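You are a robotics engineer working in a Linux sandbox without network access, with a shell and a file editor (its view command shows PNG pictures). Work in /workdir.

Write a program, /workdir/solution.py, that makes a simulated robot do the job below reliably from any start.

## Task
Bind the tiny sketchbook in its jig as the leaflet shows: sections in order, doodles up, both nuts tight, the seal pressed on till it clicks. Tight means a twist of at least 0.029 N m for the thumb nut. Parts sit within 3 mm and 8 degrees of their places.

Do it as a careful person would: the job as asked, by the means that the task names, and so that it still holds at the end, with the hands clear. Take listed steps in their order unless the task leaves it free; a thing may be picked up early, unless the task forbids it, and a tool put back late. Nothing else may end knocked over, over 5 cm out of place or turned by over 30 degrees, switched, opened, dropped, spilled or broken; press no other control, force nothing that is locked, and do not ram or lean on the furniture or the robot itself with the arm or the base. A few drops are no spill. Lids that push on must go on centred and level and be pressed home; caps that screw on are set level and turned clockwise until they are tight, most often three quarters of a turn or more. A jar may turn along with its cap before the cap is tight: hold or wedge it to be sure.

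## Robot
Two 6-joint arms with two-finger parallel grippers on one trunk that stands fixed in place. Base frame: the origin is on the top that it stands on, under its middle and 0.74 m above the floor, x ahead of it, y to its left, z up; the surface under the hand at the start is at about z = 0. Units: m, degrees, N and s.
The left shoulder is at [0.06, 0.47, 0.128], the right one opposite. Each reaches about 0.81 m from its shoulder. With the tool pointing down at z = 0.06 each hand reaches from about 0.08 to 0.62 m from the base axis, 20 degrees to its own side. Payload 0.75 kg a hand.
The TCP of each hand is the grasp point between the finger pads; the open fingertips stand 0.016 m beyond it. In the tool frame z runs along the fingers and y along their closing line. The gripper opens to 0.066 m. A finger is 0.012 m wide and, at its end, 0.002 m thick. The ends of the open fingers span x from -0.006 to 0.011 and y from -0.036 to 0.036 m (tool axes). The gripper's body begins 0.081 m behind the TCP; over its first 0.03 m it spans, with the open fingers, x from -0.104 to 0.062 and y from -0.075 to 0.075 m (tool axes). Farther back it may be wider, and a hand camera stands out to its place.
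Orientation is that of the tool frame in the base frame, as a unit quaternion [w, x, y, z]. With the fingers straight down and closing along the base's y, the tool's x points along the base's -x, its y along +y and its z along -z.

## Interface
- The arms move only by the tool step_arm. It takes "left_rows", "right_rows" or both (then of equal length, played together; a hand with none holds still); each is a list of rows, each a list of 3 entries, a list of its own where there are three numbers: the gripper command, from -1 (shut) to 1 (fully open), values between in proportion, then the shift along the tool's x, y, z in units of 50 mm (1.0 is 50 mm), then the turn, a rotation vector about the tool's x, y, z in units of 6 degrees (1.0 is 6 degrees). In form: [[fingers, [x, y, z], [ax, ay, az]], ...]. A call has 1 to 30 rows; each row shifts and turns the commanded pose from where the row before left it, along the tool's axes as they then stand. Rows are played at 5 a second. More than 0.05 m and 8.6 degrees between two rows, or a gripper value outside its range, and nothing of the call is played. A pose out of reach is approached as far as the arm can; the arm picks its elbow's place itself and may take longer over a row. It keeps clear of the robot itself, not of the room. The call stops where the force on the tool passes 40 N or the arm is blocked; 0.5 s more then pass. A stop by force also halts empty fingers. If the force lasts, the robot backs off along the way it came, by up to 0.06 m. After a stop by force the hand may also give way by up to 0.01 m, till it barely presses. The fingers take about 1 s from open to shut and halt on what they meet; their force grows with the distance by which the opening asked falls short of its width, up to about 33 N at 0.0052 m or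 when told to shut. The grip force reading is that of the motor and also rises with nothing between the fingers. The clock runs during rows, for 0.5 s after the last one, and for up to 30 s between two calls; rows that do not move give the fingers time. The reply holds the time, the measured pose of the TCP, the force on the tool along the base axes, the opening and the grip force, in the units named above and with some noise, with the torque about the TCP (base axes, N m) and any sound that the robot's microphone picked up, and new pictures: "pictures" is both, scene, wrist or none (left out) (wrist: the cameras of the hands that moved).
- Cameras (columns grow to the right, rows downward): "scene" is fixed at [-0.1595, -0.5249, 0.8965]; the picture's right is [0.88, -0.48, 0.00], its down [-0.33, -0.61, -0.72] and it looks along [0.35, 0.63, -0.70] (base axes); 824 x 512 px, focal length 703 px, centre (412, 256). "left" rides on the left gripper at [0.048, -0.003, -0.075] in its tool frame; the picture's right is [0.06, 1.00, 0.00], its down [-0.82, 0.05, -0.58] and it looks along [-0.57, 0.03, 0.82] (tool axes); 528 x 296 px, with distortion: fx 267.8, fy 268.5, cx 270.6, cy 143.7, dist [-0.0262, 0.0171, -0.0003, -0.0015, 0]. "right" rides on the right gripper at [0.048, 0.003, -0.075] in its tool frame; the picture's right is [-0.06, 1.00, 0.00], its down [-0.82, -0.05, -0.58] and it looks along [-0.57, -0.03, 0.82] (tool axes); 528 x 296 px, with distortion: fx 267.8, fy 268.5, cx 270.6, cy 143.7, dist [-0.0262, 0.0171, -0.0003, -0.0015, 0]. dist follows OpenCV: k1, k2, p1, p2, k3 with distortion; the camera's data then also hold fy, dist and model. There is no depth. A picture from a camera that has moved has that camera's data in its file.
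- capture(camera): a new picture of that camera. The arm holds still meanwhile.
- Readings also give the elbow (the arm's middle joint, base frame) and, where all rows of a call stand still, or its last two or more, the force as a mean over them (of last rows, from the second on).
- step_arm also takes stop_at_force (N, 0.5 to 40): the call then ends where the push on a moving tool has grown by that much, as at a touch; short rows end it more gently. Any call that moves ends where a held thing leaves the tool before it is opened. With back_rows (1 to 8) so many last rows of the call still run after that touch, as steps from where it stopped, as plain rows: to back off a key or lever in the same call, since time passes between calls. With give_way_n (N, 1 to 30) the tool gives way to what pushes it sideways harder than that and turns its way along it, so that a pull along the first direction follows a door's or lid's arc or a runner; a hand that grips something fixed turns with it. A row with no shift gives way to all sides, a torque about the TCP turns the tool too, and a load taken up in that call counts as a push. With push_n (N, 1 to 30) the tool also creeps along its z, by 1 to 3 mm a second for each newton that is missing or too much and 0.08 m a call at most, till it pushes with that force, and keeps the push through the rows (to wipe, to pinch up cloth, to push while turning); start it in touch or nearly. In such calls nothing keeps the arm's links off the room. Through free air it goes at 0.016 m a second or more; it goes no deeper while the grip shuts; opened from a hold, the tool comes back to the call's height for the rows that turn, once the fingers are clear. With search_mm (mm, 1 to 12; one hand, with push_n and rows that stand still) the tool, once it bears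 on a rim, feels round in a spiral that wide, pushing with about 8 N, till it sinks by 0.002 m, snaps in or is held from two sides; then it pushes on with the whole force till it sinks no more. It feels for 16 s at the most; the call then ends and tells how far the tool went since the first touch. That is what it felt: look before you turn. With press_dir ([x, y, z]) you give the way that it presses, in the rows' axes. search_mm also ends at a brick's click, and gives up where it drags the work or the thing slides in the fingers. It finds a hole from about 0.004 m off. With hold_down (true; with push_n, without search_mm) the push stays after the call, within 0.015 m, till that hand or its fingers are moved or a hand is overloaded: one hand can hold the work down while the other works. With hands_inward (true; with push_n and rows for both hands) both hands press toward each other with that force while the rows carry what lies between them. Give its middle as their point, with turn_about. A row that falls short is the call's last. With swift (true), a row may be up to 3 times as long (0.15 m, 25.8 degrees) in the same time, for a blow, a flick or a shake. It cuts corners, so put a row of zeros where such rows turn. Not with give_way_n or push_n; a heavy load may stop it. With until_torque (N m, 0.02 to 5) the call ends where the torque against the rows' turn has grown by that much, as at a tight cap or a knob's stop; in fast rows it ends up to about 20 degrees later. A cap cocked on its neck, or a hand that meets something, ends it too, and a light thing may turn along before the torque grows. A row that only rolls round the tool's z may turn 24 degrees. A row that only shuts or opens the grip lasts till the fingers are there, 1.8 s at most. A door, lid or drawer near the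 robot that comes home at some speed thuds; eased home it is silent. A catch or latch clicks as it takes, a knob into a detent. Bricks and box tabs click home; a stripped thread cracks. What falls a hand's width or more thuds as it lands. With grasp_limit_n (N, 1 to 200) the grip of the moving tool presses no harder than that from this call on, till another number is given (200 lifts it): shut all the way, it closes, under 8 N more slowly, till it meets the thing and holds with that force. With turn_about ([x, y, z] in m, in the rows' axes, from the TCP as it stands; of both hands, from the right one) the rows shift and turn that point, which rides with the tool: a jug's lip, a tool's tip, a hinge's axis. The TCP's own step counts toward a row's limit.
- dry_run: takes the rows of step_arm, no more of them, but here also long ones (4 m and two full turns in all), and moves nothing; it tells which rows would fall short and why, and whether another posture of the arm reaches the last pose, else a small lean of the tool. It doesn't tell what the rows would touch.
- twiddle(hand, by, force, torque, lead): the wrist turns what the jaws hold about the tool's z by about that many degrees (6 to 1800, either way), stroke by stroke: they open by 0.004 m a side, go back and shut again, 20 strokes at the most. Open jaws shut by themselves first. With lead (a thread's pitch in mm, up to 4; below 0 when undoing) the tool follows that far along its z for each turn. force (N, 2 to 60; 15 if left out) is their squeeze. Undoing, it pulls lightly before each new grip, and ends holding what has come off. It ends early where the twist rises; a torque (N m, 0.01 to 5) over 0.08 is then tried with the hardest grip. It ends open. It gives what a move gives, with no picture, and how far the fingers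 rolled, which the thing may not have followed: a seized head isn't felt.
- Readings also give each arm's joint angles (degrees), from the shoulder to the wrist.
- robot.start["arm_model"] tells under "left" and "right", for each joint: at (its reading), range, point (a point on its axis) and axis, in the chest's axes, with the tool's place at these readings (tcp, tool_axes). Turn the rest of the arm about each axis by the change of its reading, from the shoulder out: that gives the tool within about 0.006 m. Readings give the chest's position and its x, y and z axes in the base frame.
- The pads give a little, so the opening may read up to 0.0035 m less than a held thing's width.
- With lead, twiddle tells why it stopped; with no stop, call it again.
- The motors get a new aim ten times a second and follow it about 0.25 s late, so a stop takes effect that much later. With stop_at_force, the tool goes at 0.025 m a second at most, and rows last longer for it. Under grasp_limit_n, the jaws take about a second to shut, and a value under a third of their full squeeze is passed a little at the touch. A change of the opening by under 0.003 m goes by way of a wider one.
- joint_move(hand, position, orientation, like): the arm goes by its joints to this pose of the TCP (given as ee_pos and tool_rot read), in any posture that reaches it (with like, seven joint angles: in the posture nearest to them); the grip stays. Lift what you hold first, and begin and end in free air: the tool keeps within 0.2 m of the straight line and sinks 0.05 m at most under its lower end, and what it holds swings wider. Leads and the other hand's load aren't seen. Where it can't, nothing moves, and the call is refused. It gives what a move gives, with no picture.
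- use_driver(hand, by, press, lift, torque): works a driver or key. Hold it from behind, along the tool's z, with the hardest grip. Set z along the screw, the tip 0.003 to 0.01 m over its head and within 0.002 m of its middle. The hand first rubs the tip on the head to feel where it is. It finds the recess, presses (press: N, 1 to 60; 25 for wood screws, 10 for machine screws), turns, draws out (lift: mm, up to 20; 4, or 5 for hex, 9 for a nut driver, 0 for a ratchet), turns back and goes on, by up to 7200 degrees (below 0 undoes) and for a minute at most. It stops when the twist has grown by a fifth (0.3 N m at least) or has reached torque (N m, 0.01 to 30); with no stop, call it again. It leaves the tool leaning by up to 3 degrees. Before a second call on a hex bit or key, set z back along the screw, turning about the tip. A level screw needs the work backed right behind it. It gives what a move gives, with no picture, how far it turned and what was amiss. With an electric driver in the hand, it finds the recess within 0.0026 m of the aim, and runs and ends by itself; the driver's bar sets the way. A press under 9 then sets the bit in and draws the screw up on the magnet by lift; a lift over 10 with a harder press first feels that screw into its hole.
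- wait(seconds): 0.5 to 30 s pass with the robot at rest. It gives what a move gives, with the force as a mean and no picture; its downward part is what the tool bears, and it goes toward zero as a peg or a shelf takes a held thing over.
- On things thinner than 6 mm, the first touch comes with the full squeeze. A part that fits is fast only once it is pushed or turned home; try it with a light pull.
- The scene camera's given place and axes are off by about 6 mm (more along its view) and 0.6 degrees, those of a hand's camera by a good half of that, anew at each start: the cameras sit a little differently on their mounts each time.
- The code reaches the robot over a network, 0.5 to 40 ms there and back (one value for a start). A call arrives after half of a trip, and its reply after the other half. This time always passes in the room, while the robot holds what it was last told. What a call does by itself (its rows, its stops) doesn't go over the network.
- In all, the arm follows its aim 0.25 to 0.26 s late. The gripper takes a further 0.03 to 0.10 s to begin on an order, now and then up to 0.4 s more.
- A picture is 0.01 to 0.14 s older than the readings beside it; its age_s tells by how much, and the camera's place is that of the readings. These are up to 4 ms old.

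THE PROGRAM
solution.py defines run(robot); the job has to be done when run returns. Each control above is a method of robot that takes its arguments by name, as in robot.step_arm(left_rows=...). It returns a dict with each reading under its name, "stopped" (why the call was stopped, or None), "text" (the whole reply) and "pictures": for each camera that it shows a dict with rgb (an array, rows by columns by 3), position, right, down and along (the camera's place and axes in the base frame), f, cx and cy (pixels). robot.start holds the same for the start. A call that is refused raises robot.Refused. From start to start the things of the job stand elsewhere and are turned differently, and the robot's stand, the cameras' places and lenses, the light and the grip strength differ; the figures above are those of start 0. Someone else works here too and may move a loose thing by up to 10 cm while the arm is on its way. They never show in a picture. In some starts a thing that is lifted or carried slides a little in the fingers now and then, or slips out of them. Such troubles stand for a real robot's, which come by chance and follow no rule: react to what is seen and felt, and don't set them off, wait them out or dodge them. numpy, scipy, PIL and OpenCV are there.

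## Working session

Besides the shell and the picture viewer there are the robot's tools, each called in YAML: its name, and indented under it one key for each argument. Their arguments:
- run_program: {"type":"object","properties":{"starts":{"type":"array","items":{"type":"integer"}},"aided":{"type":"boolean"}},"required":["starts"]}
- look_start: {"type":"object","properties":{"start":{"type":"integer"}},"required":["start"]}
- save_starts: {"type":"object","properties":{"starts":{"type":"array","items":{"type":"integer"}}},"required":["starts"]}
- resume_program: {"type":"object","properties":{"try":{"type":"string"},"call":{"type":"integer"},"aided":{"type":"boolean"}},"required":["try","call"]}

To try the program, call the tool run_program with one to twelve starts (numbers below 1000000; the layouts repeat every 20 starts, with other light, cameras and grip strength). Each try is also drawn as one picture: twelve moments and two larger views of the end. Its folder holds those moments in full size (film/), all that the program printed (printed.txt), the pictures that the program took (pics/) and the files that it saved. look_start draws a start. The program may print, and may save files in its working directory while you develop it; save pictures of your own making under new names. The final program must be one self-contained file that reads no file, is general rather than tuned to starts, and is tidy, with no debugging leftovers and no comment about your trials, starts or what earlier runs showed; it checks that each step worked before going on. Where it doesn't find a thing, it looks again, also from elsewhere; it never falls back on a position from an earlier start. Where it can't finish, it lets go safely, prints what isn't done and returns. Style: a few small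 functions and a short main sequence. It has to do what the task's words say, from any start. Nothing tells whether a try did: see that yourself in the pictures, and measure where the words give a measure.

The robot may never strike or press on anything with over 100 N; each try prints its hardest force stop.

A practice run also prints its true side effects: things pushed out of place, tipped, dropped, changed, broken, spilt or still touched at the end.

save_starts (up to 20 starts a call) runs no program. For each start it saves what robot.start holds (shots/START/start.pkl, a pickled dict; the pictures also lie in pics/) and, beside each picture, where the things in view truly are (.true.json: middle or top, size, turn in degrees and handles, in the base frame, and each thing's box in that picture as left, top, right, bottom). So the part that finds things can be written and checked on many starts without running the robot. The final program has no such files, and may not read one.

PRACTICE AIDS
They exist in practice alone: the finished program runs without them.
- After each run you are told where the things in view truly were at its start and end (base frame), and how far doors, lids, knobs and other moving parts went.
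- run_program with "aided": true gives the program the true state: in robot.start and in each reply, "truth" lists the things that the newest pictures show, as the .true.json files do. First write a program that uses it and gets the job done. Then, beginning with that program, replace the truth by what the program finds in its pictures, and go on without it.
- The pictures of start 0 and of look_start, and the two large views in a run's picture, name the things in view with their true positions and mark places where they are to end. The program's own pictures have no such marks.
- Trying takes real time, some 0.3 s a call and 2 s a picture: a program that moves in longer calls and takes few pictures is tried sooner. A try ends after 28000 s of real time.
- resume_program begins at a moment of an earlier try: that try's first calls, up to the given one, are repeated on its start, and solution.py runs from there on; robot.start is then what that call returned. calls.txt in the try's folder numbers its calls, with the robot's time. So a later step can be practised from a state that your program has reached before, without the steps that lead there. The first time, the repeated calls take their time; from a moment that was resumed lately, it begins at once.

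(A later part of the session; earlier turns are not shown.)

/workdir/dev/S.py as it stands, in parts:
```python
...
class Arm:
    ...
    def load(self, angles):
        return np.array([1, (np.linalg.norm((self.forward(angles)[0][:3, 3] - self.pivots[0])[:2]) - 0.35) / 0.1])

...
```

```bash
cd /workdir/runs; for s in 101 109; do echo == $s; cat 030_start$s/printed.txt | cut -c1-200 | tail -8; awk '/DROPPED spine/{f=1} f' 030_start$s/log.txt | grep -v "^  fit\|settle\|scan/" | cut -c1-175 | head -60; done
```

```text
== 101
back cover: DROP at -27 -13
blue section: DROP at -26 9
orange section: DROP at -22 17
spine strip: DROP at -23 30
Stopped, since the spine strip is not to be found. Not bound in: spine strip, thumb nut, thumb nut, seal.
DROPPED spine strip -23 30
TROUBLE DROP at -23 30
  c430 move l to [228.  179.2 200. ] [11.8 11.8 89.4] err [ 0.  -0.9  0.5] [-0.2 -0.   0.1] F [ 1.9 -1.3  0.4] w 65.8
  c433 move l to [280. 295. 110.] [ 0.   0.  90.1] err [-1.2  0.3 -0.4] [ 0.2 -0.   0.1] F [ 5.4 -4.6  1.3] w 65.8
  c434 move r to [200.   5. 200.] [11.8 11.8 89.4] err [1.3 0.3 0.6] [-0.  -0.3 -0.1] F [ 6.3 12.   6. ] w 65.8
  c437 move r to [ 200. -135.  200.] [11.8 11.8 89.4] err [ 0.6  0.2 -1.7] [-0.2 -0.1  0.2] F [ 1.5  2.7 -0.5] w 65.8
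  c440 move r to [ 280. -165.  110.] [ 0.   0.  90.2] err [-0.7  0.   1.2] [ 0.2  0.2 -0.1] F [4.5 4.1 0.6] w 65.8
  c441 move l to [160. 125. 200.] [27.4 27.4 86.9] err [-0.  -0.1  0.9] [-0.3 -0.3 -0. ] F [ 1.  -1.1  0.1] w 65.8
  c444 move l to [170. 155. 200.] [11.8 11.8 89.4] err [ 0.5 -0.6  0.1] [ 0.1  0.2 -0.1] F [ 1.  -2.2 -0.7] w 65.8
  c447 move l to [170. 295. 200.] [11.8 11.8 89.4] err [-0.4  0.1 -0.2] [-0.2  0.1  0.1] F [ 2.5 -3.6  2.9] w 65.8
  c450 move l to [170. 435. 200.] [11.8 11.8 89.4] err [ 0.3  0.1 -1.2] [ 0.1 -0.1 -0. ] F [-2.8  0.3 -2. ] w 65.8
  c453 move l to [170. 575. 200.] [11.8 11.8 89.4] err [ 0.6 -1.7 -2.3] [-0.1  0.4 -0.1] F [ 3.5  3.8 -2.8] w 65.8
  c456 move l to [363.9 382.7  47. ] [  0.  -0. -42.] err [1.4 1.4 1. ] [ 0.1 -0.2 -0. ] F [ 6.4 -1.6  0.1] w 65.8
#74 look left sight/locate/fetch spine strip t=922
  spot spine strip [321.2 389.7  12.8] [ 0.  -0.  46.3] score 0.16
  c460 move l to [260.5 178.8  54.7] [-0.   0.1 35.1] err [-0.2 -0.  -0. ] [ 0.1  0.1 -0.3] F [ 1.1 -2.2 -1.7] w 65.8
#75 look left sight/locate/fetch spine strip t=932
  spot spine strip [288.1 183.7  24.9] [  0.1   0.1 168.7] score 0.54
  c463 move l to [261.  189.1  56.5] [ 18.  -22.1 -99.5] err [ 0.7 -0.3  0.8] [-0.2  0.1  0.1] F [-0.3  0.7 -2.2] w 65.8
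#76 look left sight/locate/fetch spine strip t=940
  spot spine strip [282.  171.9  25.3] [  0.    0.  118.9] score 0.33
  c466 move r to [290. -90. 200.] [11.8 11.8 89.4] err [-0.7 -0.4 -0.7] [-0.2  0.1 -0.4] F [6.  7.2 4. ] w 65.8
  c469 move r to [ 290. -230.  200.] [11.8 11.8 89.4] err [ 0.8  0.1 -1. ] [0.1 0.2 0.1] F [5.9 5.  2.5] w 65.8
  c472 move r to [ 280. -260.  110.] [ 0.   0.  90.1] err [-0.4  0.7  0.9] [-0.  -0.2 -0.3] F [ 2.1  2.2 -0.5] w 65.8
  c474 move l to [160.  30. 200.] [27.4 27.4 86.9] err [0.3 0.7 1.4] [-0.2 -0.1 -0.2] F [-1.1  0.2 -0.9] w 65.8
  c477 move l to [260.  60. 200.] [11.8 11.8 89.4] err [-1.3 -1.  -0.4] [ 0.1  0.2 -0. ] F [  7.6 -11.9   4.4] w 65.8
  c480 move l to [260. 200. 200.] [11.8 11.8 89.4] err [ 0.8 -0.3 -1.5] [-0.2 -0.1 -0.2] F [ 1.  -0.6 -1.8] w 65.8
  c483 move l to [260. 340. 200.] [11.8 11.8 89.4] err [-0.5  0.8  0.1] [-0.1 -0.1  0. ] F [-1.5  0.4 -2.3] w 65.8
  c486 move l to [260. 480. 200.] [11.8 11.8 89.4] err [-1.   1.7 -0.6] [-0.  -0.2 -0.1] F [-7.  -0.5 -4.2] w 65.8
  c490 move l to [261.2 189.3  54.2] [  17.9  -22.3 -100.5] err [ 1.2  0.4 -0. ] [0.  0.1 0.2] F [ 0.3 -2.5 -1.2] w 65.8
#84 look left sight/locate/fetch spine strip t=996
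  spot spine strip [289.  192.5  23.2] [-0.   0.  25.6] score 0.37
  c493 move l to [289.  192.5  56.7] [-0.   0.  25.6] err [-0.3 -0.2 -0.2] [-0.2 -0.2 -0.2] F [-2.8  2.3 -1.9] w 65.8
#85 look left sight/locate/fetch spine strip t=1003
  spot spine strip [288.7 183.6  23.7] [  0.2   0.2 168.8] score 0.63
  c496 move l to [261.6 189.1  55.4] [ 17.9 -22.1 -99.4] err [-0.4 -0.1  1.7] [-0.1 -0.1  0.1] F [-1.3  0.8 -1.3] w 65.8
#86 look left sight/locate/fetch spine strip t=1011
  spot spine strip [282.6 171.9  24.4] [  0.   -0.  119.4] score 0.47
  c499 move r to [ 293.5 -372.2   50. ] [ -0.3   0.1 120.5] err [ 0.9 -0.4  0.5] [-0.3  0.2 -0.2] F [-1.8 -0.5 -0.3] w 65.8
#87 look right sight/locate/fetch spine strip t=1017
  spot spine strip [ 299.6 -410.4   15.5] [-0.  -0.  36.1] score 0.42
  c502 move r to [ 299.6 -410.4   49. ] [   0.1   -0.  -143.9] err [ 0.  -0.1  0.1] [-0.   0.3 -0.3] F [-0.7 -0.6 -0.1] w 65.8
#88 look right sight/locate/fetch spine strip t=1024
  spot spine strip [ 334.7 -391.1   12.2] [ -0.   0. 144.] score 0.27
  c505 move r to [ 293.8 -403.3   43.6] [   0.2    0.2 -122.9] err [ 1.  -0.7 -1.7] [-0.4 -0.2  0.2] F [ 0.4  1.3 -3.9] w 65.8
#89 look right sight/locate/fetch spine strip t=1028
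  spot spine strip [ 320.1 -380.3   12.8] [  0.1   0.  163. ] score 0.37
  c508 move r to [ 320.1 -380.3   46.3] [  0.1   0.  163. ] err [ 1.1  0.9 -0.8] [ 0.4 -0.3 -0.1] F [-0.2 -0.9 -1.6] w 65.8
#90 look right sight/locate/fetch spine strip t=1034
  spot spine strip [ 341.1 -419.4   13.2] [ -0.1   0.1 154.5] score 0.37
  c511 move r to [ 341.1 -419.3   46.7] [ -0.1   0.1 154.5] err [-0.5  0.9  0.4] [-0.   0.   0.3] F [-0.7 -0.3 -1.5] w 65.8
#91 look right sight/locate/fetch spine strip t=1037
  spot spine strip [ 318.  -400.4   16.6] [ 0.1 -0.  47.5] score 0.39
  c515 fingers 66 -> 65.8 grip 0.1 z 57.7
  c516 move l to [261.4 189.2  82.7] [ 17.7 -22.3 -99.2] err [0.5 0.5 0.5] [-0.1 -0.2  0.1] F [ 2.3 -5.2  2.1] w 65.8
  c517 move l to [261.6 188.7 100. ] [  -0.   -0. -101.] err [0.1 2.1 0.4] [ 0.1 -0.1  0.3] F [ 0.9 -2.6  0.2] w 65.8
  c518 move l to [261.6 188.7 140. ] [  -0.   -0. -101.] err [-0.1 -0.8 -0.6] [ 0.1  0.1 -0.2] F [-2.1  2.8 -2.5] w 65.8
  c520 fingers 66 -> 65.8 grip 0.1 z 47.3
  c521 move r to [ 342.1 -420.2   72.3] [ -0.2  -0.1 155. ] err [-0.1 -0.2  0.4] [-0.   0.   0.2] F [-1.7  0.1 -2.7] w 65.8
  c522 move r to [ 342.3 -420.1  100. ] [  0.    0.  155.1] err [ 0.1 -0.3  1.2] [0.  0.1 0.1] F [-2.  -1.  -2.4] w 65.8
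== 109
white section: DROP at -35 16
yellow section: DROP at -5 -18
orange section: DROP at -40 19
orange section: a move of the left arm ended early (stopped in row 8 (left hand): the held thing left the tool; the commanded pose is now the measured one)
front cover: DROP at -29 -2
spine strip: DROP at 14 -47
spine strip: the fingers closed on something else or on nothing
Stopped, since the spine strip is not to be found. Not bound in: spine strip, thumb nut, thumb nut, seal.
DROPPED spine strip 14 -47
TROUBLE DROP at 14 -47
  c488 move l to [215.4 152.6 200. ] [11.8 11.8 89.4] err [-0.5 -0.2 -0.8] [ 0.  -0.2  0.1] F [ 2.4 -3.7  1.4] w 65.8
  c491 move l to [280.  428.9 110. ] [ 0.   0.  90.1] err [0.1 0.3 1.6] [-0.2 -0.   0.1] F [ 2.  -1.2  2.5] w 65.8
  c493 move r to [262.8 138.9  56.3] [24.3  6.9 30.9] err [-0.1  0.7 -0.4] [ 0.  -0.   0.1] F [ 9.1 20.   1. ] w 65.8
#90 look right sight/locate/fetch spine strip t=978
  spot spine strip [272.7 155.5  25.5] [-0.  -0.  15.5] score 0.86
  c496 move r to [ 280.  -134.5  110. ] [ 0.   0.  31.5] err [ 0.3  0.4 -0.2] [ 0.3 -0.   0. ] F [ 3.2  4.2 -0.4] w 65.8
  c497 move l to [272.6 155.5  60.8] [-0.  -0.  15.5] err [-0.5 -0.2 -1.2] [ 0. -0.  0.] F [ 0.5 -0.3 -2.2] w 65.8
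#91 look left sight/locate/fetch spine strip t=987
  spot spine strip [274.2 156.   24. ] [-0.1  0.  15.8] score 0.88
  c500 move l to [280. 431. 110.] [ 0.   0.  15.3] err [-0.9 -0.9  1.5] [-0.  -0.2  0.2] F [-0.9 -0.7  1.5] w 65.8
  c501 move r to [278.4 141.   55.6] [24.8  3.4 15.5] err [ 0.3  5.1 11.4] [ 0.8 -0.6  0.3] F [2.7 6.6 4.1] w 65.8
#92 look right sight/locate/fetch spine strip t=997
  spot spine strip [296.1 168.1  22. ] [ -0.    0.  127.3] score 0.49
  c504 move r to [ 280. -290.  110.] [ 0.   0.  15.9] err [ 0.4 -0.2  2.2] [ 0.2 -0.1 -0.4] F [-2.5 -2.3 -2.3] w 65.8
  c505 move l to [390.8   0.   43.6] [-0.   0.2 -2.6] err [-1.1 -0.3  3.4] [-0.1  0.2 -0.2] F [-3.3  4.5 -0.9] w 65.8
#93 look left sight/locate/fetch spine strip t=1009
  spot spine strip [405.5  12.8  10.1] [ 0.  -0.  88.9] score 0.27
  c508 move l to [280. 230. 110.] [ 0.   0.  -2.8] err [ 1.3  0.3 -1.8] [-0.1 -0.1 -0.2] F [ 1.6 -1.2 -1.4] w 65.8
  c509 move r to [230. -60. 200.] [11.8 11.8 89.4] err [-0.8  0.5  1.3] [-0.2  0.1 -0.1] F [-2.2 -4.8 -1.6] w 65.8
  c512 move r to [ 230. -200.  200.] [11.8 11.8 89.4] err [-0.2  0.5  0.3] [ 0.2 -0.1 -0. ] F [0.8 2.  0.4] w 65.8
  c515 move l to [160.  60. 200.] [27.4 27.4 86.9] err [ 0.6 -1.7 -0.6] [-0.2 -0.3  0. ] F [-3.3  5.4 -4.2] w 65.8
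  c518 move l to [200.  90. 200.] [11.8 11.8 89.4] err [ 0.7 -0.2 -2.1] [ 0.1 -0.2 -0. ] F [ 0.2 -0.1 -2.5] w 65.8
  c521 move l to [200. 230. 200.] [11.8 11.8 89.4] err [ 0.4 -2.4  0.6] [-0.1  0.2 -0.2] F [-0.3  0.7 -2.1] w 65.8
  c524 move l to [200. 370. 200.] [11.8 11.8 89.4] err [0.2 1.1 0.5] [-0.  -0.2  0. ] F [-0.1 -1.7  0. ] w 65.8
  c527 move l to [200. 510. 200.] [11.8 11.8 89.4] err [-0.5 -0.3  0.1] [ 0.   0.1 -0.1] F [-2.1 -0.7  1.1] w 65.8
  c530 move l to [260.7 159.6  83.2] [ 0.1  0.  10.8] err [-0.7 -1.3  0. ] [ 0.   0.1 -0.1] F [ 1.8 -2.6 -0.1] w 65.8
#101 look left sight/locate/fetch spine strip t=1061
  spot spine strip [247.5 148.1  50.8] [-0.1  0.1 54.4] score 0.26
  c533 move l to [280.  221.1 110. ] [ 0.   0.  10.7] err [-0.9  1.  -0.8] [-0.1 -0.   0. ] F [-1.   0.8 -1.8] w 65.8
  c534 move r to [424.7 -68.9  46.3] [  0.1   0.  150.5] err [-0.3 -0.6  3.8] [-0.5  0.3 -0.3] F [ -8.5 -10.1  -2.2] w 65.8
#102 look right sight/locate/fetch spine strip t=1069
  spot spine strip [390.  -59.   12.4] [0.1 0.1 1. ] score 0.51
  c537 move r to [390.  -59.   45.9] [  -0.1    0.1 -179. ] err [ 0.3 -0.8 -3.6] [ 0.2 -0.4 -0.1] F [11.7 15.2  0.8] w 65.8
#103 look right sight/locate/fetch spine strip t=1073
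  spot spine strip [407.1 -42.8  11.2] [-0.1  0.  89.4] score 0.49
  c540 move r to [407.1 -42.7  44.7] [ -0.   -0.1 -90.6] err [0.5 0.1 2.8] [-0.1  0.   0.2] F [ -8.1 -10.4  -2.1] w 65.8
#104 look right sight/locate/fetch spine strip t=1079
  spot spine strip [403.6 -46.3   9.4] [-0.  -0.2 83.1] score 0.52
  c543 fingers 60 -> 60.8 grip 0.1 z 47.5
  c544 move r to [400.6 -45.9   7.9] [  0.2  -0.  -96.9] err [-0.2  1.3  1.7] [ 0.1  0.1 -0.3] F [2.3 2.2 0.6] w 59.9
  c545 move r to [400.6 -45.9   6.2] [  0.2  -0.  -96.9] err [-0.8  0.9  2.1] [0.1 0.4 0. ] F [2.8 4.4 1.8] w 60.2
  c546 fingers 0 -> 17.6 grip 9.8 z 8.1
TROUBLE the fingers closed on something else or on nothing
  c548 fingers 30 -> 29.7 grip 0.2 z 9.2
  c549 move r to [404.  -45.8  34.2] [  0.7   0.1 -97.1] err [ 0.2 -0.8 -1.7] [-0.2 -0.2  0.1] F [-2.2 -4.1 -3.3] w 29.7
  c550 move l to [267.5 225.7  79.9] [ 1.1 -0.  -1.1] err [ 0.6  0.3 -1.2] [0.2 0.3 0.2] F [-0.4  1.1 -1.9] w 65.8
#105 look left follow_jig/install spine strip t=1097
jig now [264.3 198.    0. ] [ 0.   0.  -1.1]
  c554 move r to [403.5 -46.3  42.9] [-0.  -0.2 83.1] err [-0.5  0.7 -3.2] [ 0.3  0.3 -0.1] F [-4.5 -5.4 -4.1] w 65.8
#106 look right sight/locate/fetch spine strip t=1108
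  spot spine strip [407.6  -3.    8.2] [ 0.   0.  91.5] score 0.56
  c557 move r to [ 280.  -292.9  110. ] [ 0.   0.  82.9] err [ 0.6 -0.2 -0.3] [ 0.1 -0.   0.2] F [3.5 4.  0.8] w 65.8
  c558 move l to [407.6  -2.9  41.7] [ -0.    0.  -88.5] err [ 1.1 -0.3  2.8] [ 0.  -0.4  0. ] F [-2.4  3.  -1.2] w 65.8
#107 look left sight/locate/fetch spine strip t=1119
  spot spine strip [410.6  -5.2   8.6] [ -0.1   0.  120.4] score 0.37
  c561 move l to [280.  284.8 110. ] [  0.    0.  -88.5] err [0.9 1.2 0.2] [ 0.1 -0.2  0.3] F [ 2.8 -1.7  0.3] w 65.8
  c562 move r to [410.6  -5.2  42.1] [ -0.1   0.  120.4] err [ 2.  -0.4 -0. ] [-0.1 -0.   0.1] F [13.4 18.4  2.8] w 65.8
#108 look right sight/locate/fetch spine strip t=1131
```

```bash
cd /workdir/runs; python - <<'EOF'
import glob,re,collections,numpy as np
good=collections.defaultdict(list); bad=collections.defaultdict(list)
for f in sorted(glob.glob('02[5-9]_*/log.txt')+glob.glob('030_*/log.txt')):
    last=None; sight=False
    for l in open(f):
        if l.startswith('#'): sight='sight/' in l
        m=re.match(r'  spot (.*?) \[.*score (.*)',l)
        if m and sight: last=(m.group(1),float(m.group(2)),f[:3]+f[9:-8])
        if l.startswith('  held') and last: good[last[0]].append(last[1:]); last=None
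        if 'closed on something' in l and last: bad[last[0]].append(last[1:]); last=None
for k in good: print(k,len(good[k]),sorted(good[k])[:5],'\n    BAD',sorted(bad[k]))
EOF
cd /workdir; python - <<'EOF'
import json,glob,numpy as np
for s in range(20):
    f=glob.glob(f'shots/{s}/**/*scene*.true.json',recursive=True)
    t=json.load(open(f[0]))
    t=t if isinstance(t,list) else t.get('things',t)
    if s==0: print([x['name'] for x in t])
    P={x['name']:x.get('centre') or x.get('middle') or x.get('top') for x in t}
    parts=[v for k,v in P.items() if any(w in k for w in('section','cover','nut','seal','strip'))]
    oth={k:np.round(v[:2],2).tolist() for k,v in P.items() if not any(w in k for w in('section','cover','nut','seal','strip','board','jig','leaflet'))}
    j=[v for k,v in P.items() if 'jig' in k]
    print(s,np.round(j[0][:2],2) if j else None,np.round(np.min(parts,0)[:2],2),np.round(np.max(parts,0)[:2],2),oth)
EOF
```

```text
back cover 53 [(0.6, '02975'), (0.62, '02970'), (0.62, '030112'), (0.65, '030102'), (0.66, '02568')] 
    BAD []
white section 49 [(0.63, '030101'), (0.68, '02560'), (0.7, '030102'), (0.74, '030105'), (0.78, '02561')] 
    BAD [(0.85, '030108')]
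pink section 80 [(0.65, '030101'), (0.7, '030102'), (0.72, '02973'), (0.76, '02974'), (0.76, '02978')] 
    BAD []
blue section 51 [(0.46, '030101'), (0.66, '02560'), (0.69, '030101'), (0.75, '030101'), (0.76, '02974')] 
    BAD []
yellow section 67 [(0.71, '02562'), (0.74, '02560'), (0.74, '030102'), (0.76, '02973'), (0.76, '02982')] 
    BAD []
green section 40 [(0.59, '030101'), (0.6, '030102'), (0.66, '030105'), (0.67, '02560'), (0.67, '030108')] 
    BAD [(0.88, '030104'), (0.89, '030104'), (0.93, '030113')]
orange section 44 [(0.58, '030101'), (0.6, '030101'), (0.61, '02560'), (0.68, '030102'), (0.71, '030112')] 
    BAD []
grey section 40 [(0.58, '030101'), (0.71, '02982'), (0.74, '02975'), (0.74, '030102'), (0.75, '02974')] 
    BAD [(0.94, '030118')]
front cover 49 [(0.52, '02973'), (0.53, '02766'), (0.59, '02564'), (0.62, '02974'), (0.62, '02975')] 
    BAD []
spine strip 64 [(0.69, '030112'), (0.75, '02982'), (0.77, '02562'), (0.77, '02567'), (0.77, '02978')] 
    BAD [(0.52, '030109'), (0.55, '02866')]
thumb nut 108 [(0.61, '02560'), (0.62, '02567'), (0.63, '02976'), (0.69, '02973'), (0.71, '02974')] 
    BAD [(0.5, '030104'), (0.6, '030118')]
seal 50 [(0.49, '02567'), (0.51, '02979'), (0.52, '02975'), (0.53, '02561'), (0.53, '02577')] 
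    BAD [(0.46, '02974'), (0.57, '02973')]
['back cover', 'page section', 'page section', 'page section', 'page section', 'page section', 'page section', 'page section', 'front cover', 'spine strip', 'thumb nut', 'thumb nut', 'round seal', 'yellow t-shirt', 'binding parts board', 'binding jig']
0 [0.31 0.2 ] [ 0.17 -0.15] [0.41 0.24] {'yellow t-shirt': [0.31, -0.38]}
1 [0.31 0.15] [ 0.28 -0.2 ] [0.44 0.21] {'yellow t-shirt': [0.31, -0.43]}
2 [0.31 0.15] [ 0.2  -0.16] [0.44 0.4 ] {'yellow t-shirt': [0.31, -0.43]}
3 [0.31 0.15] [ 0.27 -0.17] [0.42 0.49] {'yellow t-shirt': [0.31, -0.43]}
4 [0.31 0.15] [ 0.22 -0.2 ] [0.44 0.5 ] {'yellow t-shirt': [0.31, -0.43]}
5 [0.31 0.2 ] [ 0.25 -0.16] [0.47 0.22] {'yellow t-shirt': [0.31, -0.38]}
6 [0.31 0.15] [ 0.18 -0.19] [0.46 0.13] {}
7 [0.31 0.2 ] [ 0.25 -0.14] [0.43 0.28] {'yellow t-shirt': [0.31, -0.38]}
8 [0.31 0.15] [ 0.24 -0.19] [0.43 0.48] {'yellow t-shirt': [0.31, -0.43]}
9 [0.26 0.2 ] [ 0.24 -0.14] [0.41 0.29] {'yellow t-shirt': [0.26, -0.38]}
10 [0.31 0.15] [ 0.23 -0.18] [0.45 0.52] {}
11 [0.31 0.1 ] [ 0.3  -0.24] [0.45 0.24] {}
12 [0.31 0.1 ] [ 0.24 -0.24] [0.4  0.28] {}
13 [0.31 0.1 ] [ 0.2  -0.21] [0.42 0.15] {}
14 [0.31 0.15] [ 0.28 -0.16] [0.43 0.45] {'yellow t-shirt': [0.31, -0.43]}
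15 [0.31 0.15] [ 0.23 -0.17] [0.42 0.4 ] {'yellow t-shirt': [0.31, -0.43]}
16 [0.31 0.15] [ 0.28 -0.16] [0.43 0.41] {'yellow t-shirt': [0.31, -0.43]}
17 [0.31 0.1 ] [ 0.23 -0.24] [0.45 0.26] {}
18 [0.26 0.2 ] [ 0.22 -0.17] [0.39 0.44] {}
19 [0.31 0.15] [ 0.21 -0.16] [0.43 0.23] {'yellow t-shirt': [0.31, -0.43]}
```

```bash
cd /workdir/runs; for s in 107 118 113 102; do echo == $s; tail -4 030_start$s/printed.txt | cut -c1-220; done; grep -v "^  fit\|settle\|scan/" 030_start107/log.txt | tail -32 | cut -c1-170;  grep -B6 -A3 "STOP" 030_start118/log.txt | grep -v "^  fit" | cut -c1-190 | head -40
```

```text
== 107
front cover: the right arm does not reach [0.298 0.179 0.061]
front cover: the right arm does not reach [0.298 0.179 0.061]
Stopped, since the front cover could not be put in. Not bound in: front cover, spine strip, thumb nut, thumb nut, seal.
While clearing away: the right arm does not reach [0.298 0.179 0.061]
== 118
spine strip: DROP at 18 -59
thumb nut: DROP at -57 -31
thumb nut: the fingers closed on something else or on nothing
Stopped, since the thumb nut is not to be found. Not bound in: thumb nut, seal.
== 113
blue section: DROP at -28 7
green section: DROP at -15 -8
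green section: the fingers closed on something else or on nothing
Stopped, since the green section is not to be found. Not bound in: green section, orange section, grey section, front cover, spine strip, thumb nut, thumb nut, seal.
== 102
grey section: DROP at -0 -23
thumb nut: DROP at -64 -29
seal: DROP at -9 -15
Stopped, since the seal is not to be found. Not bound in: seal.
  spot front cover [299.2 171.7  61.4] [-14.9   2.9   7.3] score 0.27
  c407 move r to [290. -90. 200.] [11.8 11.8 89.4] err [ 0.8 -2.6 -1.5] [ 0.2  0.2 -0.6] F [ 2.5  3.  -1.9] w 65.9
  c410 move r to [ 290. -230.  200.] [11.8 11.8 89.4] err [-0.5 -0.3 -0.8] [ 0.1  0.1 -0.3] F [ 1.6  0.8 -2.2] w 65.9
  c413 move l to [160.  30. 200.] [27.4 27.4 86.9] err [ 1.3 -0.2  0.1] [-0.2 -0.   0.1] F [-4.1  9.2 -4.7] w 65.9
  c416 move l to [260.  60. 200.] [11.8 11.8 89.4] err [-0.5 -3.9 -3.4] [ 0.1 -0.2  0.1] F [ 1.8 -4.3  0.1] w 65.9
  c419 move l to [260. 200. 200.] [11.8 11.8 89.4] err [-2.2  1.4 -0.7] [ 0.  -0.2 -0.1] F [ 0.7 -1.5 -1.4] w 65.9
  c422 move l to [260. 340. 200.] [11.8 11.8 89.4] err [-0.3 -0.6 -1.3] [ 0.   0.1 -0. ] F [ 3.8 -1.1  3.2] w 65.9
  c425 move l to [260. 480. 200.] [11.8 11.8 89.4] err [0.1 0.7 0. ] [-0.1  0.1 -0.1] F [-5.7  0.2 -3.4] w 65.9
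  c428 move r to [297.1 152.   73.9] [  6.4 -46.3 172.9] err [-0.4 -5.5  3.7] [-0.6  0.2 -0.3] F [ -7.3 -15.   -1.6] w 65.9
#78 look right sight/locate/fetch front cover t=827
  spot front cover [297.1 177.2  42.2] [55.3  2.6  2.2] score 0.71
  c431 move r to [ 280. -137.  110.] [  0.    0.  178.8] err [ 0.2  1.5 -2.9] [ 0.2 -0.4 -0.1] F [ 2.7  1.  -0.8] w 65.9
  c433 move l to [299.  153.   69.8] [  -2.8   38.8 -173. ] err [ 0.8  0.9 -0.8] [ 0.1 -0.1  0.4] F [-0.4  0.6 -2.5] w 65.9
#79 look left sight/locate/fetch front cover t=842
  spot front cover [297.5 177.3  41.3] [60.8  0.4  0.4] score 0.83
  c436 move l to [280.  440.6 110. ] [  -0.    -0.  -176.8] err [-1.   0.8 -0.2] [-0.1  0.   0.1] F [ 2.7 -1.8 -0.8] w 65.9
  c437 move r to [297.8 150.6  66.4] [  -0.4   47.7 -173.1] err [ 1.5 -0.9  1.7] [ 0.1 -0.   0.3] F [ -7.5 -16.5  -2.4] w 65.9
#80 look right sight/locate/fetch front cover t=853
  spot front cover [297.3 177.3  42.6] [59.1  0.4  0.9] score 0.65
  c440 fingers 64 -> 65.9 grip 0.0 z 68.5
  c441 move r to [297.3 178.7  43.7] [  -0.3   45.  -173.4] err [ 0.1  0.5 -0.2] [ 0.  -0.  -0.1] F [ 6.3 12.3  4. ] w 65.9
  c442 fingers 0 -> 49.0 grip 8.5 z 48.9
  held [ 0.   4.6 -4.7] [  -0.   -46.6 -173.9]
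TROUBLE the right arm does not reach [0.297 0.179 0.101]
TROUBLE the right arm does not reach [0.298 0.179 0.061]
TROUBLE the right arm does not reach [0.298 0.179 0.061]
TROUBLE the right arm does not reach [0.298 0.179 0.061]
TROUBLE the right arm does not reach [0.298 0.179 0.061]
TROUBLE the right arm does not reach [0.298 0.179 0.061]
TROUBLE the right arm does not reach [0.298 0.179 0.061]
  c449 move l to [281.  439.9 140. ] [  -0.    -0.  -176.7] err [-0.1  0.2  0.5] [0.1 0.1 0.1] F [-3.5  0.9  0.7] w 65.9
TROUBLE the right arm does not reach [0.298 0.179 0.061]
  spot green section [195.6 207.7  17. ] [  4.8 -36.1 -14.3] score 0.91
  c299 fingers 59 -> 59.0 grip 0.1 z 43.5
  c300 move l to [196.3 205.8  15. ] [  4.8 -36.1 -14.3] err [-1.3 -0.9  5.9] [-0.3 -0.2 -1.3] F [-7.5  6.4 14.5] w 58.3
  STOP left stopped in row 5 (left hand): the force on the tool passed its limit at 40 N (the readings are from after the stop); the commanded pose is now the measured one [191.9 204.6  19.5
TROUBLE a move of the left arm ended early (stopped in row 5 (left hand): the force on the tool passed its limit at 40 N (the readings are from after the stop); the commanded pose is now the
  c303 fingers 66 -> 65.5 grip 0.1 z 21.4
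  c305 move l to [193.5 203.3  46.4] [  4.6 -36.8 -16.3] err [ 2.6 -3.   3.8] [-0.6  0.1  1.1] F [-0.6 -4.  -4.2] w 66.0
--
#48 look left sight/locate/fetch green section t=581
  spot green section [194.5 206.4  16.6] [  4.2 -35.8 -14.2] score 0.96
  c313 fingers 59 -> 59.0 grip 0.1 z 42.3
  c314 move l to [196.  208.3  15.3] [-51.3  -6.1 157.8] err [0.  0.4 5.6] [ 0.2  0.1 -1.5] F [-8.7  6.2 16.2] w 58.8
  STOP left stopped in row 5 (left hand): the force on the tool passed its limit at 49 N (the readings are from after the stop); the commanded pose is now the measured one [192.6 206.9  20.2
TROUBLE a move of the left arm ended early (stopped in row 5 (left hand): the force on the tool passed its limit at 49 N (the readings are from after the stop); the commanded pose is now the
  c317 fingers 66 -> 65.0 grip 0.1 z 22.2
  c319 move l to [193.7 205.8  47.2] [-51.8  -5.6 155.2] err [-1.6  3.   2.7] [ 0.7 -0.1  1. ] F [-0.4 -3.6 -1.1] w 65.5
--
  spot grey section [250.  193.3  48. ] [ 0.6 -1.   0.6] score 0.96
  c428 fingers 59 -> 59.0 grip 0.1 z 82.0
  c429 move l to [250.  191.3  48.3] [ 0.6 -1.   0.6] err [ 0.1  0.4 -0.1] [-0.1 -0.1  0.1] F [-2.1  4.6 -2.6] w 59.0
  c430 fingers 0 -> 44.4 grip 9.0 z 48.3
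  held [ 0.   2.2 -0.4] [0. 0. 0.]
  STOP left stopped in row 6 (left hand): the held thing left the tool; the commanded pose is now the measured one [250.  191.5  69.6] [ 0.4 -1.   0.8] []
TROUBLE a move of the left arm ended early (stopped in row 6 (left hand): the held thing left the tool; the commanded pose is now the measured one)
  c434 move l to [190.  191.6 200. ] [11.8 11.8 89.4] err [-0.2  0.6  4.3] [-0.6  1.1 -0. ] F [ 0.   0.1 -1.5] w 65.5
#71 look left scan/look_around/recover/install grey section t=866
```

```bash
cd /workdir/runs; awk '/DROPPED thumb/{f=1} f' 030_start118/log.txt | grep -v "^  fit\|scan/\| 200\. \]" | cut -c1-165 | head -50; grep "^jig" 030_start118/log.txt | cut -c1-60
```

```text
DROPPED thumb nut -57 -31
TROUBLE DROP at -57 -31
  c632 move l to [160. 170. 200.] [14.6 14.6 89.1] err [-0.6 -0.2  0.5] [-0.3 -0.1 -0.2] F [ 3.5 -5.1  3.3] w 66.0
  c635 move l to [280.  433.8 110. ] [ 0.   0.  89.8] err [-0.2 -0.1 -0.8] [-0.2  0.1  0.1] F [-0.5  0.2 -0.8] w 66.0
  c636 move r to [175.2 143.8  43.1] [ 22.7 -13.1 -59. ] err [-2.4 -2.2  0.2] [-0.3  0.1 -0.3] F [ -0.8 -18.5  -3.2] w 66.0
#102 look right sight/locate/fetch thumb nut t=1266
  spot thumb nut [181.5 170.8  -0.6] [-0.  0. -0.] score 0.32
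  sighted None
  c639 move r to [360.5 -24.4  48.6] [  0.  -0. 180.] err [ 1.  -0.8 -3.2] [ 0.1  0.  -0.1] F [-1.5 -2.5 -0.4] w 66.0
#103 look right sight/locate/fetch thumb nut t=1276
  spot thumb nut [378.9 -24.4  12.9] [-0. -0. -0.] score 0.84
  c642 move r to [390.5 -24.4  48.6] [  0.  -0. 180.] err [ 0.6 -0.9  2. ] [-0.2  0.1 -0.1] F [4.1 5.7 2.2] w 66.0
#104 look right sight/locate/fetch thumb nut t=1279
  spot thumb nut [378.1 -23.1  10. ] [-0. -0. -0.] score 0.92
  sighted [378.4 -25.3  15.5] [0. 0. 0.]
  c645 fingers 26 -> 25.9 grip 0.0 z 48.3
  c646 move r to [378.4 -21.3  17.5] [  0.   0. 180.] err [ 1.3 -0.2 -4. ] [ 0.2 -0.2  0.2] F [-0.8 -1.7 -1.1] w 25.9
  c655 settle err [-0.3  0.5 -0.2] [-0.1  0.1  0.7]
  c656 fingers 0 -> 11.3 grip 9.8 z 17.1
  held [-0.   3.  -1.6] [0. 0. 0.]
  c657 move r to [378.4 -21.3  37.5] [  0.   0. 180.] err [ 1.5  1.6 -7.2] [ 0.5 -0.6 -0. ] F [ 7.5 11.7 -0.7] w 11.3
  c659 move r to [142.2  47.8  26.6] [ 0.  0. 45.] err [-0.7  0.2 -1.8] [0.1 0.2 0.2] F [ -1.9 -12.   -2.1] w 11.3
  c660 move r to [142.2  47.8   1.6] [ 0.  0. 45.] err [0.7 0.3 1.2] [0.1 0.  0.3] F [1.  3.2 0.8] w 11.0
  c662 fingers 23 -> 23.0 grip 0.1 z 2.9
  c663 move r to [142.1  48.6  27.9] [ 0.2  0.2 45.3] err [-1.2 -0.2 -4.6] [-0.2  0.4 -0. ] F [ 1.6  6.2 -0.5] w 23.0
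  c664 move r to [ 280.  -239.3  110. ] [ 0.   0.  45.3] err [ 1.7 -1.9 -0.8] [ 0.  -0.2  0. ] F [ 2.2  2.5 -1.3] w 23.0
  c665 move l to [160.4  48.6  37. ] [  0.    0.  -14.7] err [-0.1  0.5 -0.4] [ 0.2  0.3 -0.2] F [-0.2  1.5 -0.7] w 66.0
#105 look left sight/locate/fetch thumb nut t=1321
  spot thumb nut [141.   49.6   0.2] [ 0.  0. -0.] score 0.83
  c668 move l to [131.3  56.2  37. ] [  0.    0.  -14.7] err [-0.5  0.3 -1.5] [ 0.1  0.1 -0.1] F [ 0.2 -0.3 -1.3] w 66.0
#106 look left sight/locate/fetch thumb nut t=1325
  spot thumb nut [141.1  50.2   3.2] [ 0. -0.  0.] score 0.78
  sighted [141.2  49.1   0. ] [0. 0. 0.]
  c671 fingers 26 -> 25.9 grip 0.2 z 35.6
  c672 move l to [141.2  49.1  -3. ] [0. 0. 0.] err [-0.5 -0.2  4.1] [ 0.   0.  -0.3] F [ 0.7 -6.7  7.4] w 26.2
  c673 move l to [141.2  49.1   3.1] [0. 0. 0.] err [-0.8  1.  -1.6] [0.4 0.  0.2] F [-1.   2.1 -2.7] w 25.9
  c675 settle err [-0.4 -0.3 -0.7] [ 0.1  0.1 -0. ]
  c676 fingers 0 -> 11.0 grip 10.3 z 2.5
  held [ 0.   0.4 -1.4] [0. 0. 0.]
  c677 move l to [141.2  49.1  22. ] [0. 0. 0.] err [-0.4 -0.2 -1.2] [ 0.1 -0.   0.1] F [ 0.9 -5.6 -1.4] w 11.0
  c678 move l to [277.7 218.2  73.4] [0.  0.  0.2] err [ 0.6 -1.5  0.8] [-0.2 -0.1 -0. ] F [ 2.5 -1.7 -1.4] w 11.0
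#107 look left measure/enter/dip thumb nut t=1343
  in hand [ 0.1  0.9 -1.4] [-0.  0. -0.]
  c680 move l to [277.9 217.3  65.9] [-0.3 -0.3  0.2] err [-0.5 -0.3 -0.6] [0.1 0.  0.2] F [-0.4  1.5 -3.2] w 11.0
  c683 settle err [-0.2  0.1 -0.2] [0.1 0.1 0.2]
  c684 move l to [276.8 218.5  58.7] [0.7 0.6 0.5] err [ 0.3 -0.6  1. ] [ 0.1 -0.2  0.2] F [-1.2  3.1 -1.7] w 10.8
  DIP thumb nut [-0.5  0.2 -3.7] [0.7 0.4 0.4] held [ 0.1  0.9 -1.4] [-0.  0. -0.]
  r 1 Mz 0.04 lag 0.91 w 10.8 [277.5 217.5  59.5] [   0.1    1.  -119.2] 
  c687 fingers 20 -> 19.7 grip 0.0 z 59.8
  c693 settle err [0.1 0.3 0.2] [-1.4 -0.3  0. ]
jig [261.9 200.4   0. ] [ 0.   0.  -0.2] [-0.861  0.073  0.2
jig now [261.9 200.4   0. ] [ 0.   0.  -0.2]
jig now [261.9 200.4   0. ] [ 0.   0.  -0.2]
jig now [261.9 200.4   0. ] [ 0.   0.  -0.2]
jig now [261.9 200.4   0. ] [ 0.   0.  -0.2]
```

```bash
cd /workdir/runs; awk '/DROPPED seal/{f=1} f' 030_start102/log.txt | grep -v "^  fit\|scan/\| 200\. \]" | cut -c1-165 | head -24; grep "^jig\|book" 030_start102/log.txt | cut -c1-60 | sed -n '1p;$p'; awk '/DROPPED green/{f=1} f' 030_start113/log.txt | grep -v "^  fit\|scan/\| 200\. \]" | cut -c1-165 | head -34;  grep "^jig" 030_start113/log.txt | cut -c1-60
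```

```text
DROPPED seal -9 -15
TROUBLE DROP at -9 -15
  c726 move l to [280. 295. 110.] [ 0.  0. 90.] err [-0.3 -0.7  0.2] [-0.1  0.  -0.1] F [ 0.8 -3.2  0.2] w 66.0
  c727 move r to [200.   5. 200.] [11.8 11.8 89.4] err [0.1 1.  2.7] [-0.2 -0.1  0. ] F [ -5.3 -15.1  -6.8] w 66.0
  c730 move r to [ 200. -135.  200.] [11.8 11.8 89.4] err [-1.7 -0.3 -1.9] [ 0.1  0.1 -0. ] F [-2.3 -3.4 -3.9] w 66.0
  c733 move l to [160. 125. 200.] [27.4 27.4 86.9] err [ 0.2 -0.3 -0.3] [-0.3 -0.3  0.1] F [-0.4  1.1 -0.3] w 66.0
  c736 move l to [170. 155. 200.] [11.8 11.8 89.4] err [-0.2 -0.  -0.3] [-0.  -0.   0.2] F [ 2.  -6.1  1.5] w 66.0
  c739 move l to [170. 295. 200.] [11.8 11.8 89.4] err [ 0.2 -0.2  0.7] [ 0.2 -0.3 -0.1] F [-0.1 -0.4  1.2] w 66.0
  c742 move l to [170. 435. 200.] [11.8 11.8 89.4] err [-0.7  0.9 -0.5] [-0.   0.3  0. ] F [-2.7  0.3 -1.7] w 66.0
  c745 move l to [170. 575. 200.] [11.8 11.8 89.4] err [ 0.7 -1.3 -0.5] [ 0.3  0.2 -0.2] F [3.2 2.5 1.5] w 66.0
  c749 move r to [293.2 107.7  87.5] [ 22.7 -13.1 -59. ] err [-1. -1.  1.] [ 0.1  0.3 -0. ] F [1.8 4.6 0.8] w 66.0
#96 look right sight/locate/fetch seal t=1425
  spot seal [301.2 133.8  54.2] [0. 0. 0.] score 0.92
  c752 move r to [278.2 133.6  87.5] [ 22.7 -13.1 -59. ] err [-0.8 -0.5  1.7] [-0.2  0.1  0.2] F [ -3.5 -18.1  -3.7] w 66.0
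#97 look right sight/locate/fetch seal t=1429
  spot seal [301.2 135.2  54.2] [0. 0. 0.] score 0.91
  sighted [301.7 135.1  48.9] [0. 0. 0.]
  c756 move r to [290. -90. 200.] [11.8 11.8 89.4] err [-0.5 -1.3 -3.8] [ 0.3  0.5 -0.2] F [-4.7 -7.  -6.9] w 66.0
  c759 move r to [ 290. -230.  200.] [11.8 11.8 89.4] err [ 0.6 -0.7 -0.5] [ 0.1 -0.2 -0.3] F [3.2 2.4 0.2] w 66.0
  c762 move r to [ 280. -260.  110.] [ 0.   0.  89.7] err [ 0.7 -0.2  0.2] [-0.  -0.2 -0.1] F [ 1.3  0.5 -0.5] w 66.0
  c763 move l to [160.  30. 200.] [27.4 27.4 86.9] err [-0.6  1.3  1.6] [-0.1  0.  -0.4] F [ 3.7 -8.7  4.4] w 66.0
  c766 move l to [260.  60. 200.] [11.8 11.8 89.4] err [-1.  -1.9 -1.3] [-0.   0.4  0.2] F [  8.  -12.9   5.6] w 66.0
  c769 move l to [260. 200. 200.] [11.8 11.8 89.4] err [-0.9 -1.4 -0.3] [ 0.  -0.   0.2] F [ 7.2 -8.5  3.5] w 66.0
  c772 move l to [260. 340. 200.] [11.8 11.8 89.4] err [-0.5  0.1  0.1] [-0.1  0.1  0.1] F [-0.5  0.8 -0.9] w 66.0
jig [312.  148.8   0. ] [ 0.   0.  -0.4] [-0.715 -0.296  0.1
  book [311.9 149.6  36. ] [ 0.   0.  -2.3]
DROPPED green section -15 -8
TROUBLE DROP at -15 -8
  c290 move l to [294.4  90.3  77.9] [-1.2 -2.   3.1] err [-0.2 -0.1  0.1] [-0.2 -0.1  0.1] F [ 2.9 -5.5 -0.1] w 66.0
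#48 look left sight/locate/fetch green section t=538
  spot green section [296.7  90.5  44.7] [ 0.  -0.   3.6] score 0.93
  c293 fingers 59 -> 59.3 grip 0.0 z 77.9
  c294 move l to [296.8  88.5  45. ] [ 0.  -0.   3.6] err [-1.2 -1.3  0.7] [-0.2  0.2 -0.2] F [-2.5  3.5 -1.4] w 59.3
  c295 fingers 0 -> 37.4 grip 0.0 z 45.9
TROUBLE the fingers closed on something else or on nothing
  c297 fingers 49 -> 49.0 grip 0.1 z 46.0
  c298 move l to [296.2  87.7  71. ] [-0.  -0.1  3.7] err [-0.1 -0.8 -0. ] [-0.   0.  -0.3] F [ 2.8 -5.1 -0.6] w 49.0
  c299 move l to [318.4 123.6  79.6] [ 1.1 -0.  -0.8] err [-0.   0.5 -1.2] [0.4 0.3 0.1] F [-2.8  2.8 -1.4] w 66.0
#49 look left follow_jig/install green section t=550
jig now [311.9  96.6   0. ] [ 0.   0.  -0.8]
  c302 move l to [280.  381.1 110. ] [ 0.   0.  -0.7] err [1.8 0.  0.5] [ 0.  -0.3 -0.3] F [-0.8  0.3 -1. ] w 66.0
  c303 move r to [296.7  91.1  79.1] [15.   0.4  3.5] err [-2.6  3.3  6.4] [ 0.3 -0.2  0.3] F [ -9.  -18.9  -3.7] w 66.0
#50 look right sight/locate/fetch green section t=559
  spot green section [280.6  88.7  38.5] [  0.3 -38.8  -0.3] score 0.84
  c307 move r to [250.6  88.6  56.7] [ 30.6 -30.1 -86.5] err [ 0.7 -2.8 -2.1] [-0.4  0.1  0.2] F [ -0.3 -10.7  -1. ] w 66.0
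#51 look right sight/locate/fetch green section t=575
  spot green section [280.8  88.5  39.5] [  0.5 -38.2  -0.1] score 0.85
  c310 move r to [ 280.  -200.8  110. ] [ -0.   -0.  -90.3] err [-0.2 -0.1 -1.1] [ 0.1  0.  -0. ] F [ 0.2 -0.8 -2.1] w 66.0
  c311 move l to [258.9  89.2  67.2] [  0.5 -38.2  -0.1] err [-0.2 -0.6  1. ] [-0.1  0.2 -0.1] F [-0.4 -0.8 -0.8] w 66.0
#52 look left sight/locate/fetch green section t=586
  spot green section [281.7  90.8  37.3] [  0.5 -39.2  -0.3] score 0.94
  c317 move l to [258.1  89.9  65.7] [ -0.9 -37.7  -0.4] err [-0.4  0.7 -0.5] [-0.   0.   0.1] F [ 1.1 -2.6 -1.8] w 66.0
#54 look left sight/locate/fetch green section t=603
  spot green section [281.5  90.6  36.9] [  0.2 -39.7  -0.1] score 0.96
  c320 move l to [280.  380.6 110. ] [ 0.   0.  -0.3] err [-0.1  0.1  1. ] [ 0.2  0.  -0. ] F [-2.3 -0.4 -1.2] w 66.0
  c321 move r to [251.2  90.6  54.7] [ 31.2 -30.9 -86.2] err [-1.9 -1.8  1. ] [-0.4  0.2  0.1] F [ -1.5 -15.3  -1. ] w 66.0
#55 look right sight/locate/fetch green section t=616
  spot green section [280.8  88.5  39.4] [  0.3 -39.   -0.2] score 0.85
  c324 move r to [ 280.  -200.7  110. ] [ -0.   -0.  -90.1] err [-1.5 -0.6 -1.3] [-0.1 -0.1  0. ] F [ 2.5  4.  -1.5] w 66.0
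  c325 move l to [258.5  89.3  66.8] [  0.3 -39.   -0.2] err [-0.4 -0.4  1.1] [-0.   0.3  0.1] F [-0.5  1.7 -0.8] w 66.0
jig [311.9  96.6   0. ] [ 0.   0.  -0.8] [-0.015 -0.378  0.3
jig now [311.9  96.6   0. ] [ 0.   0.  -0.8]
```

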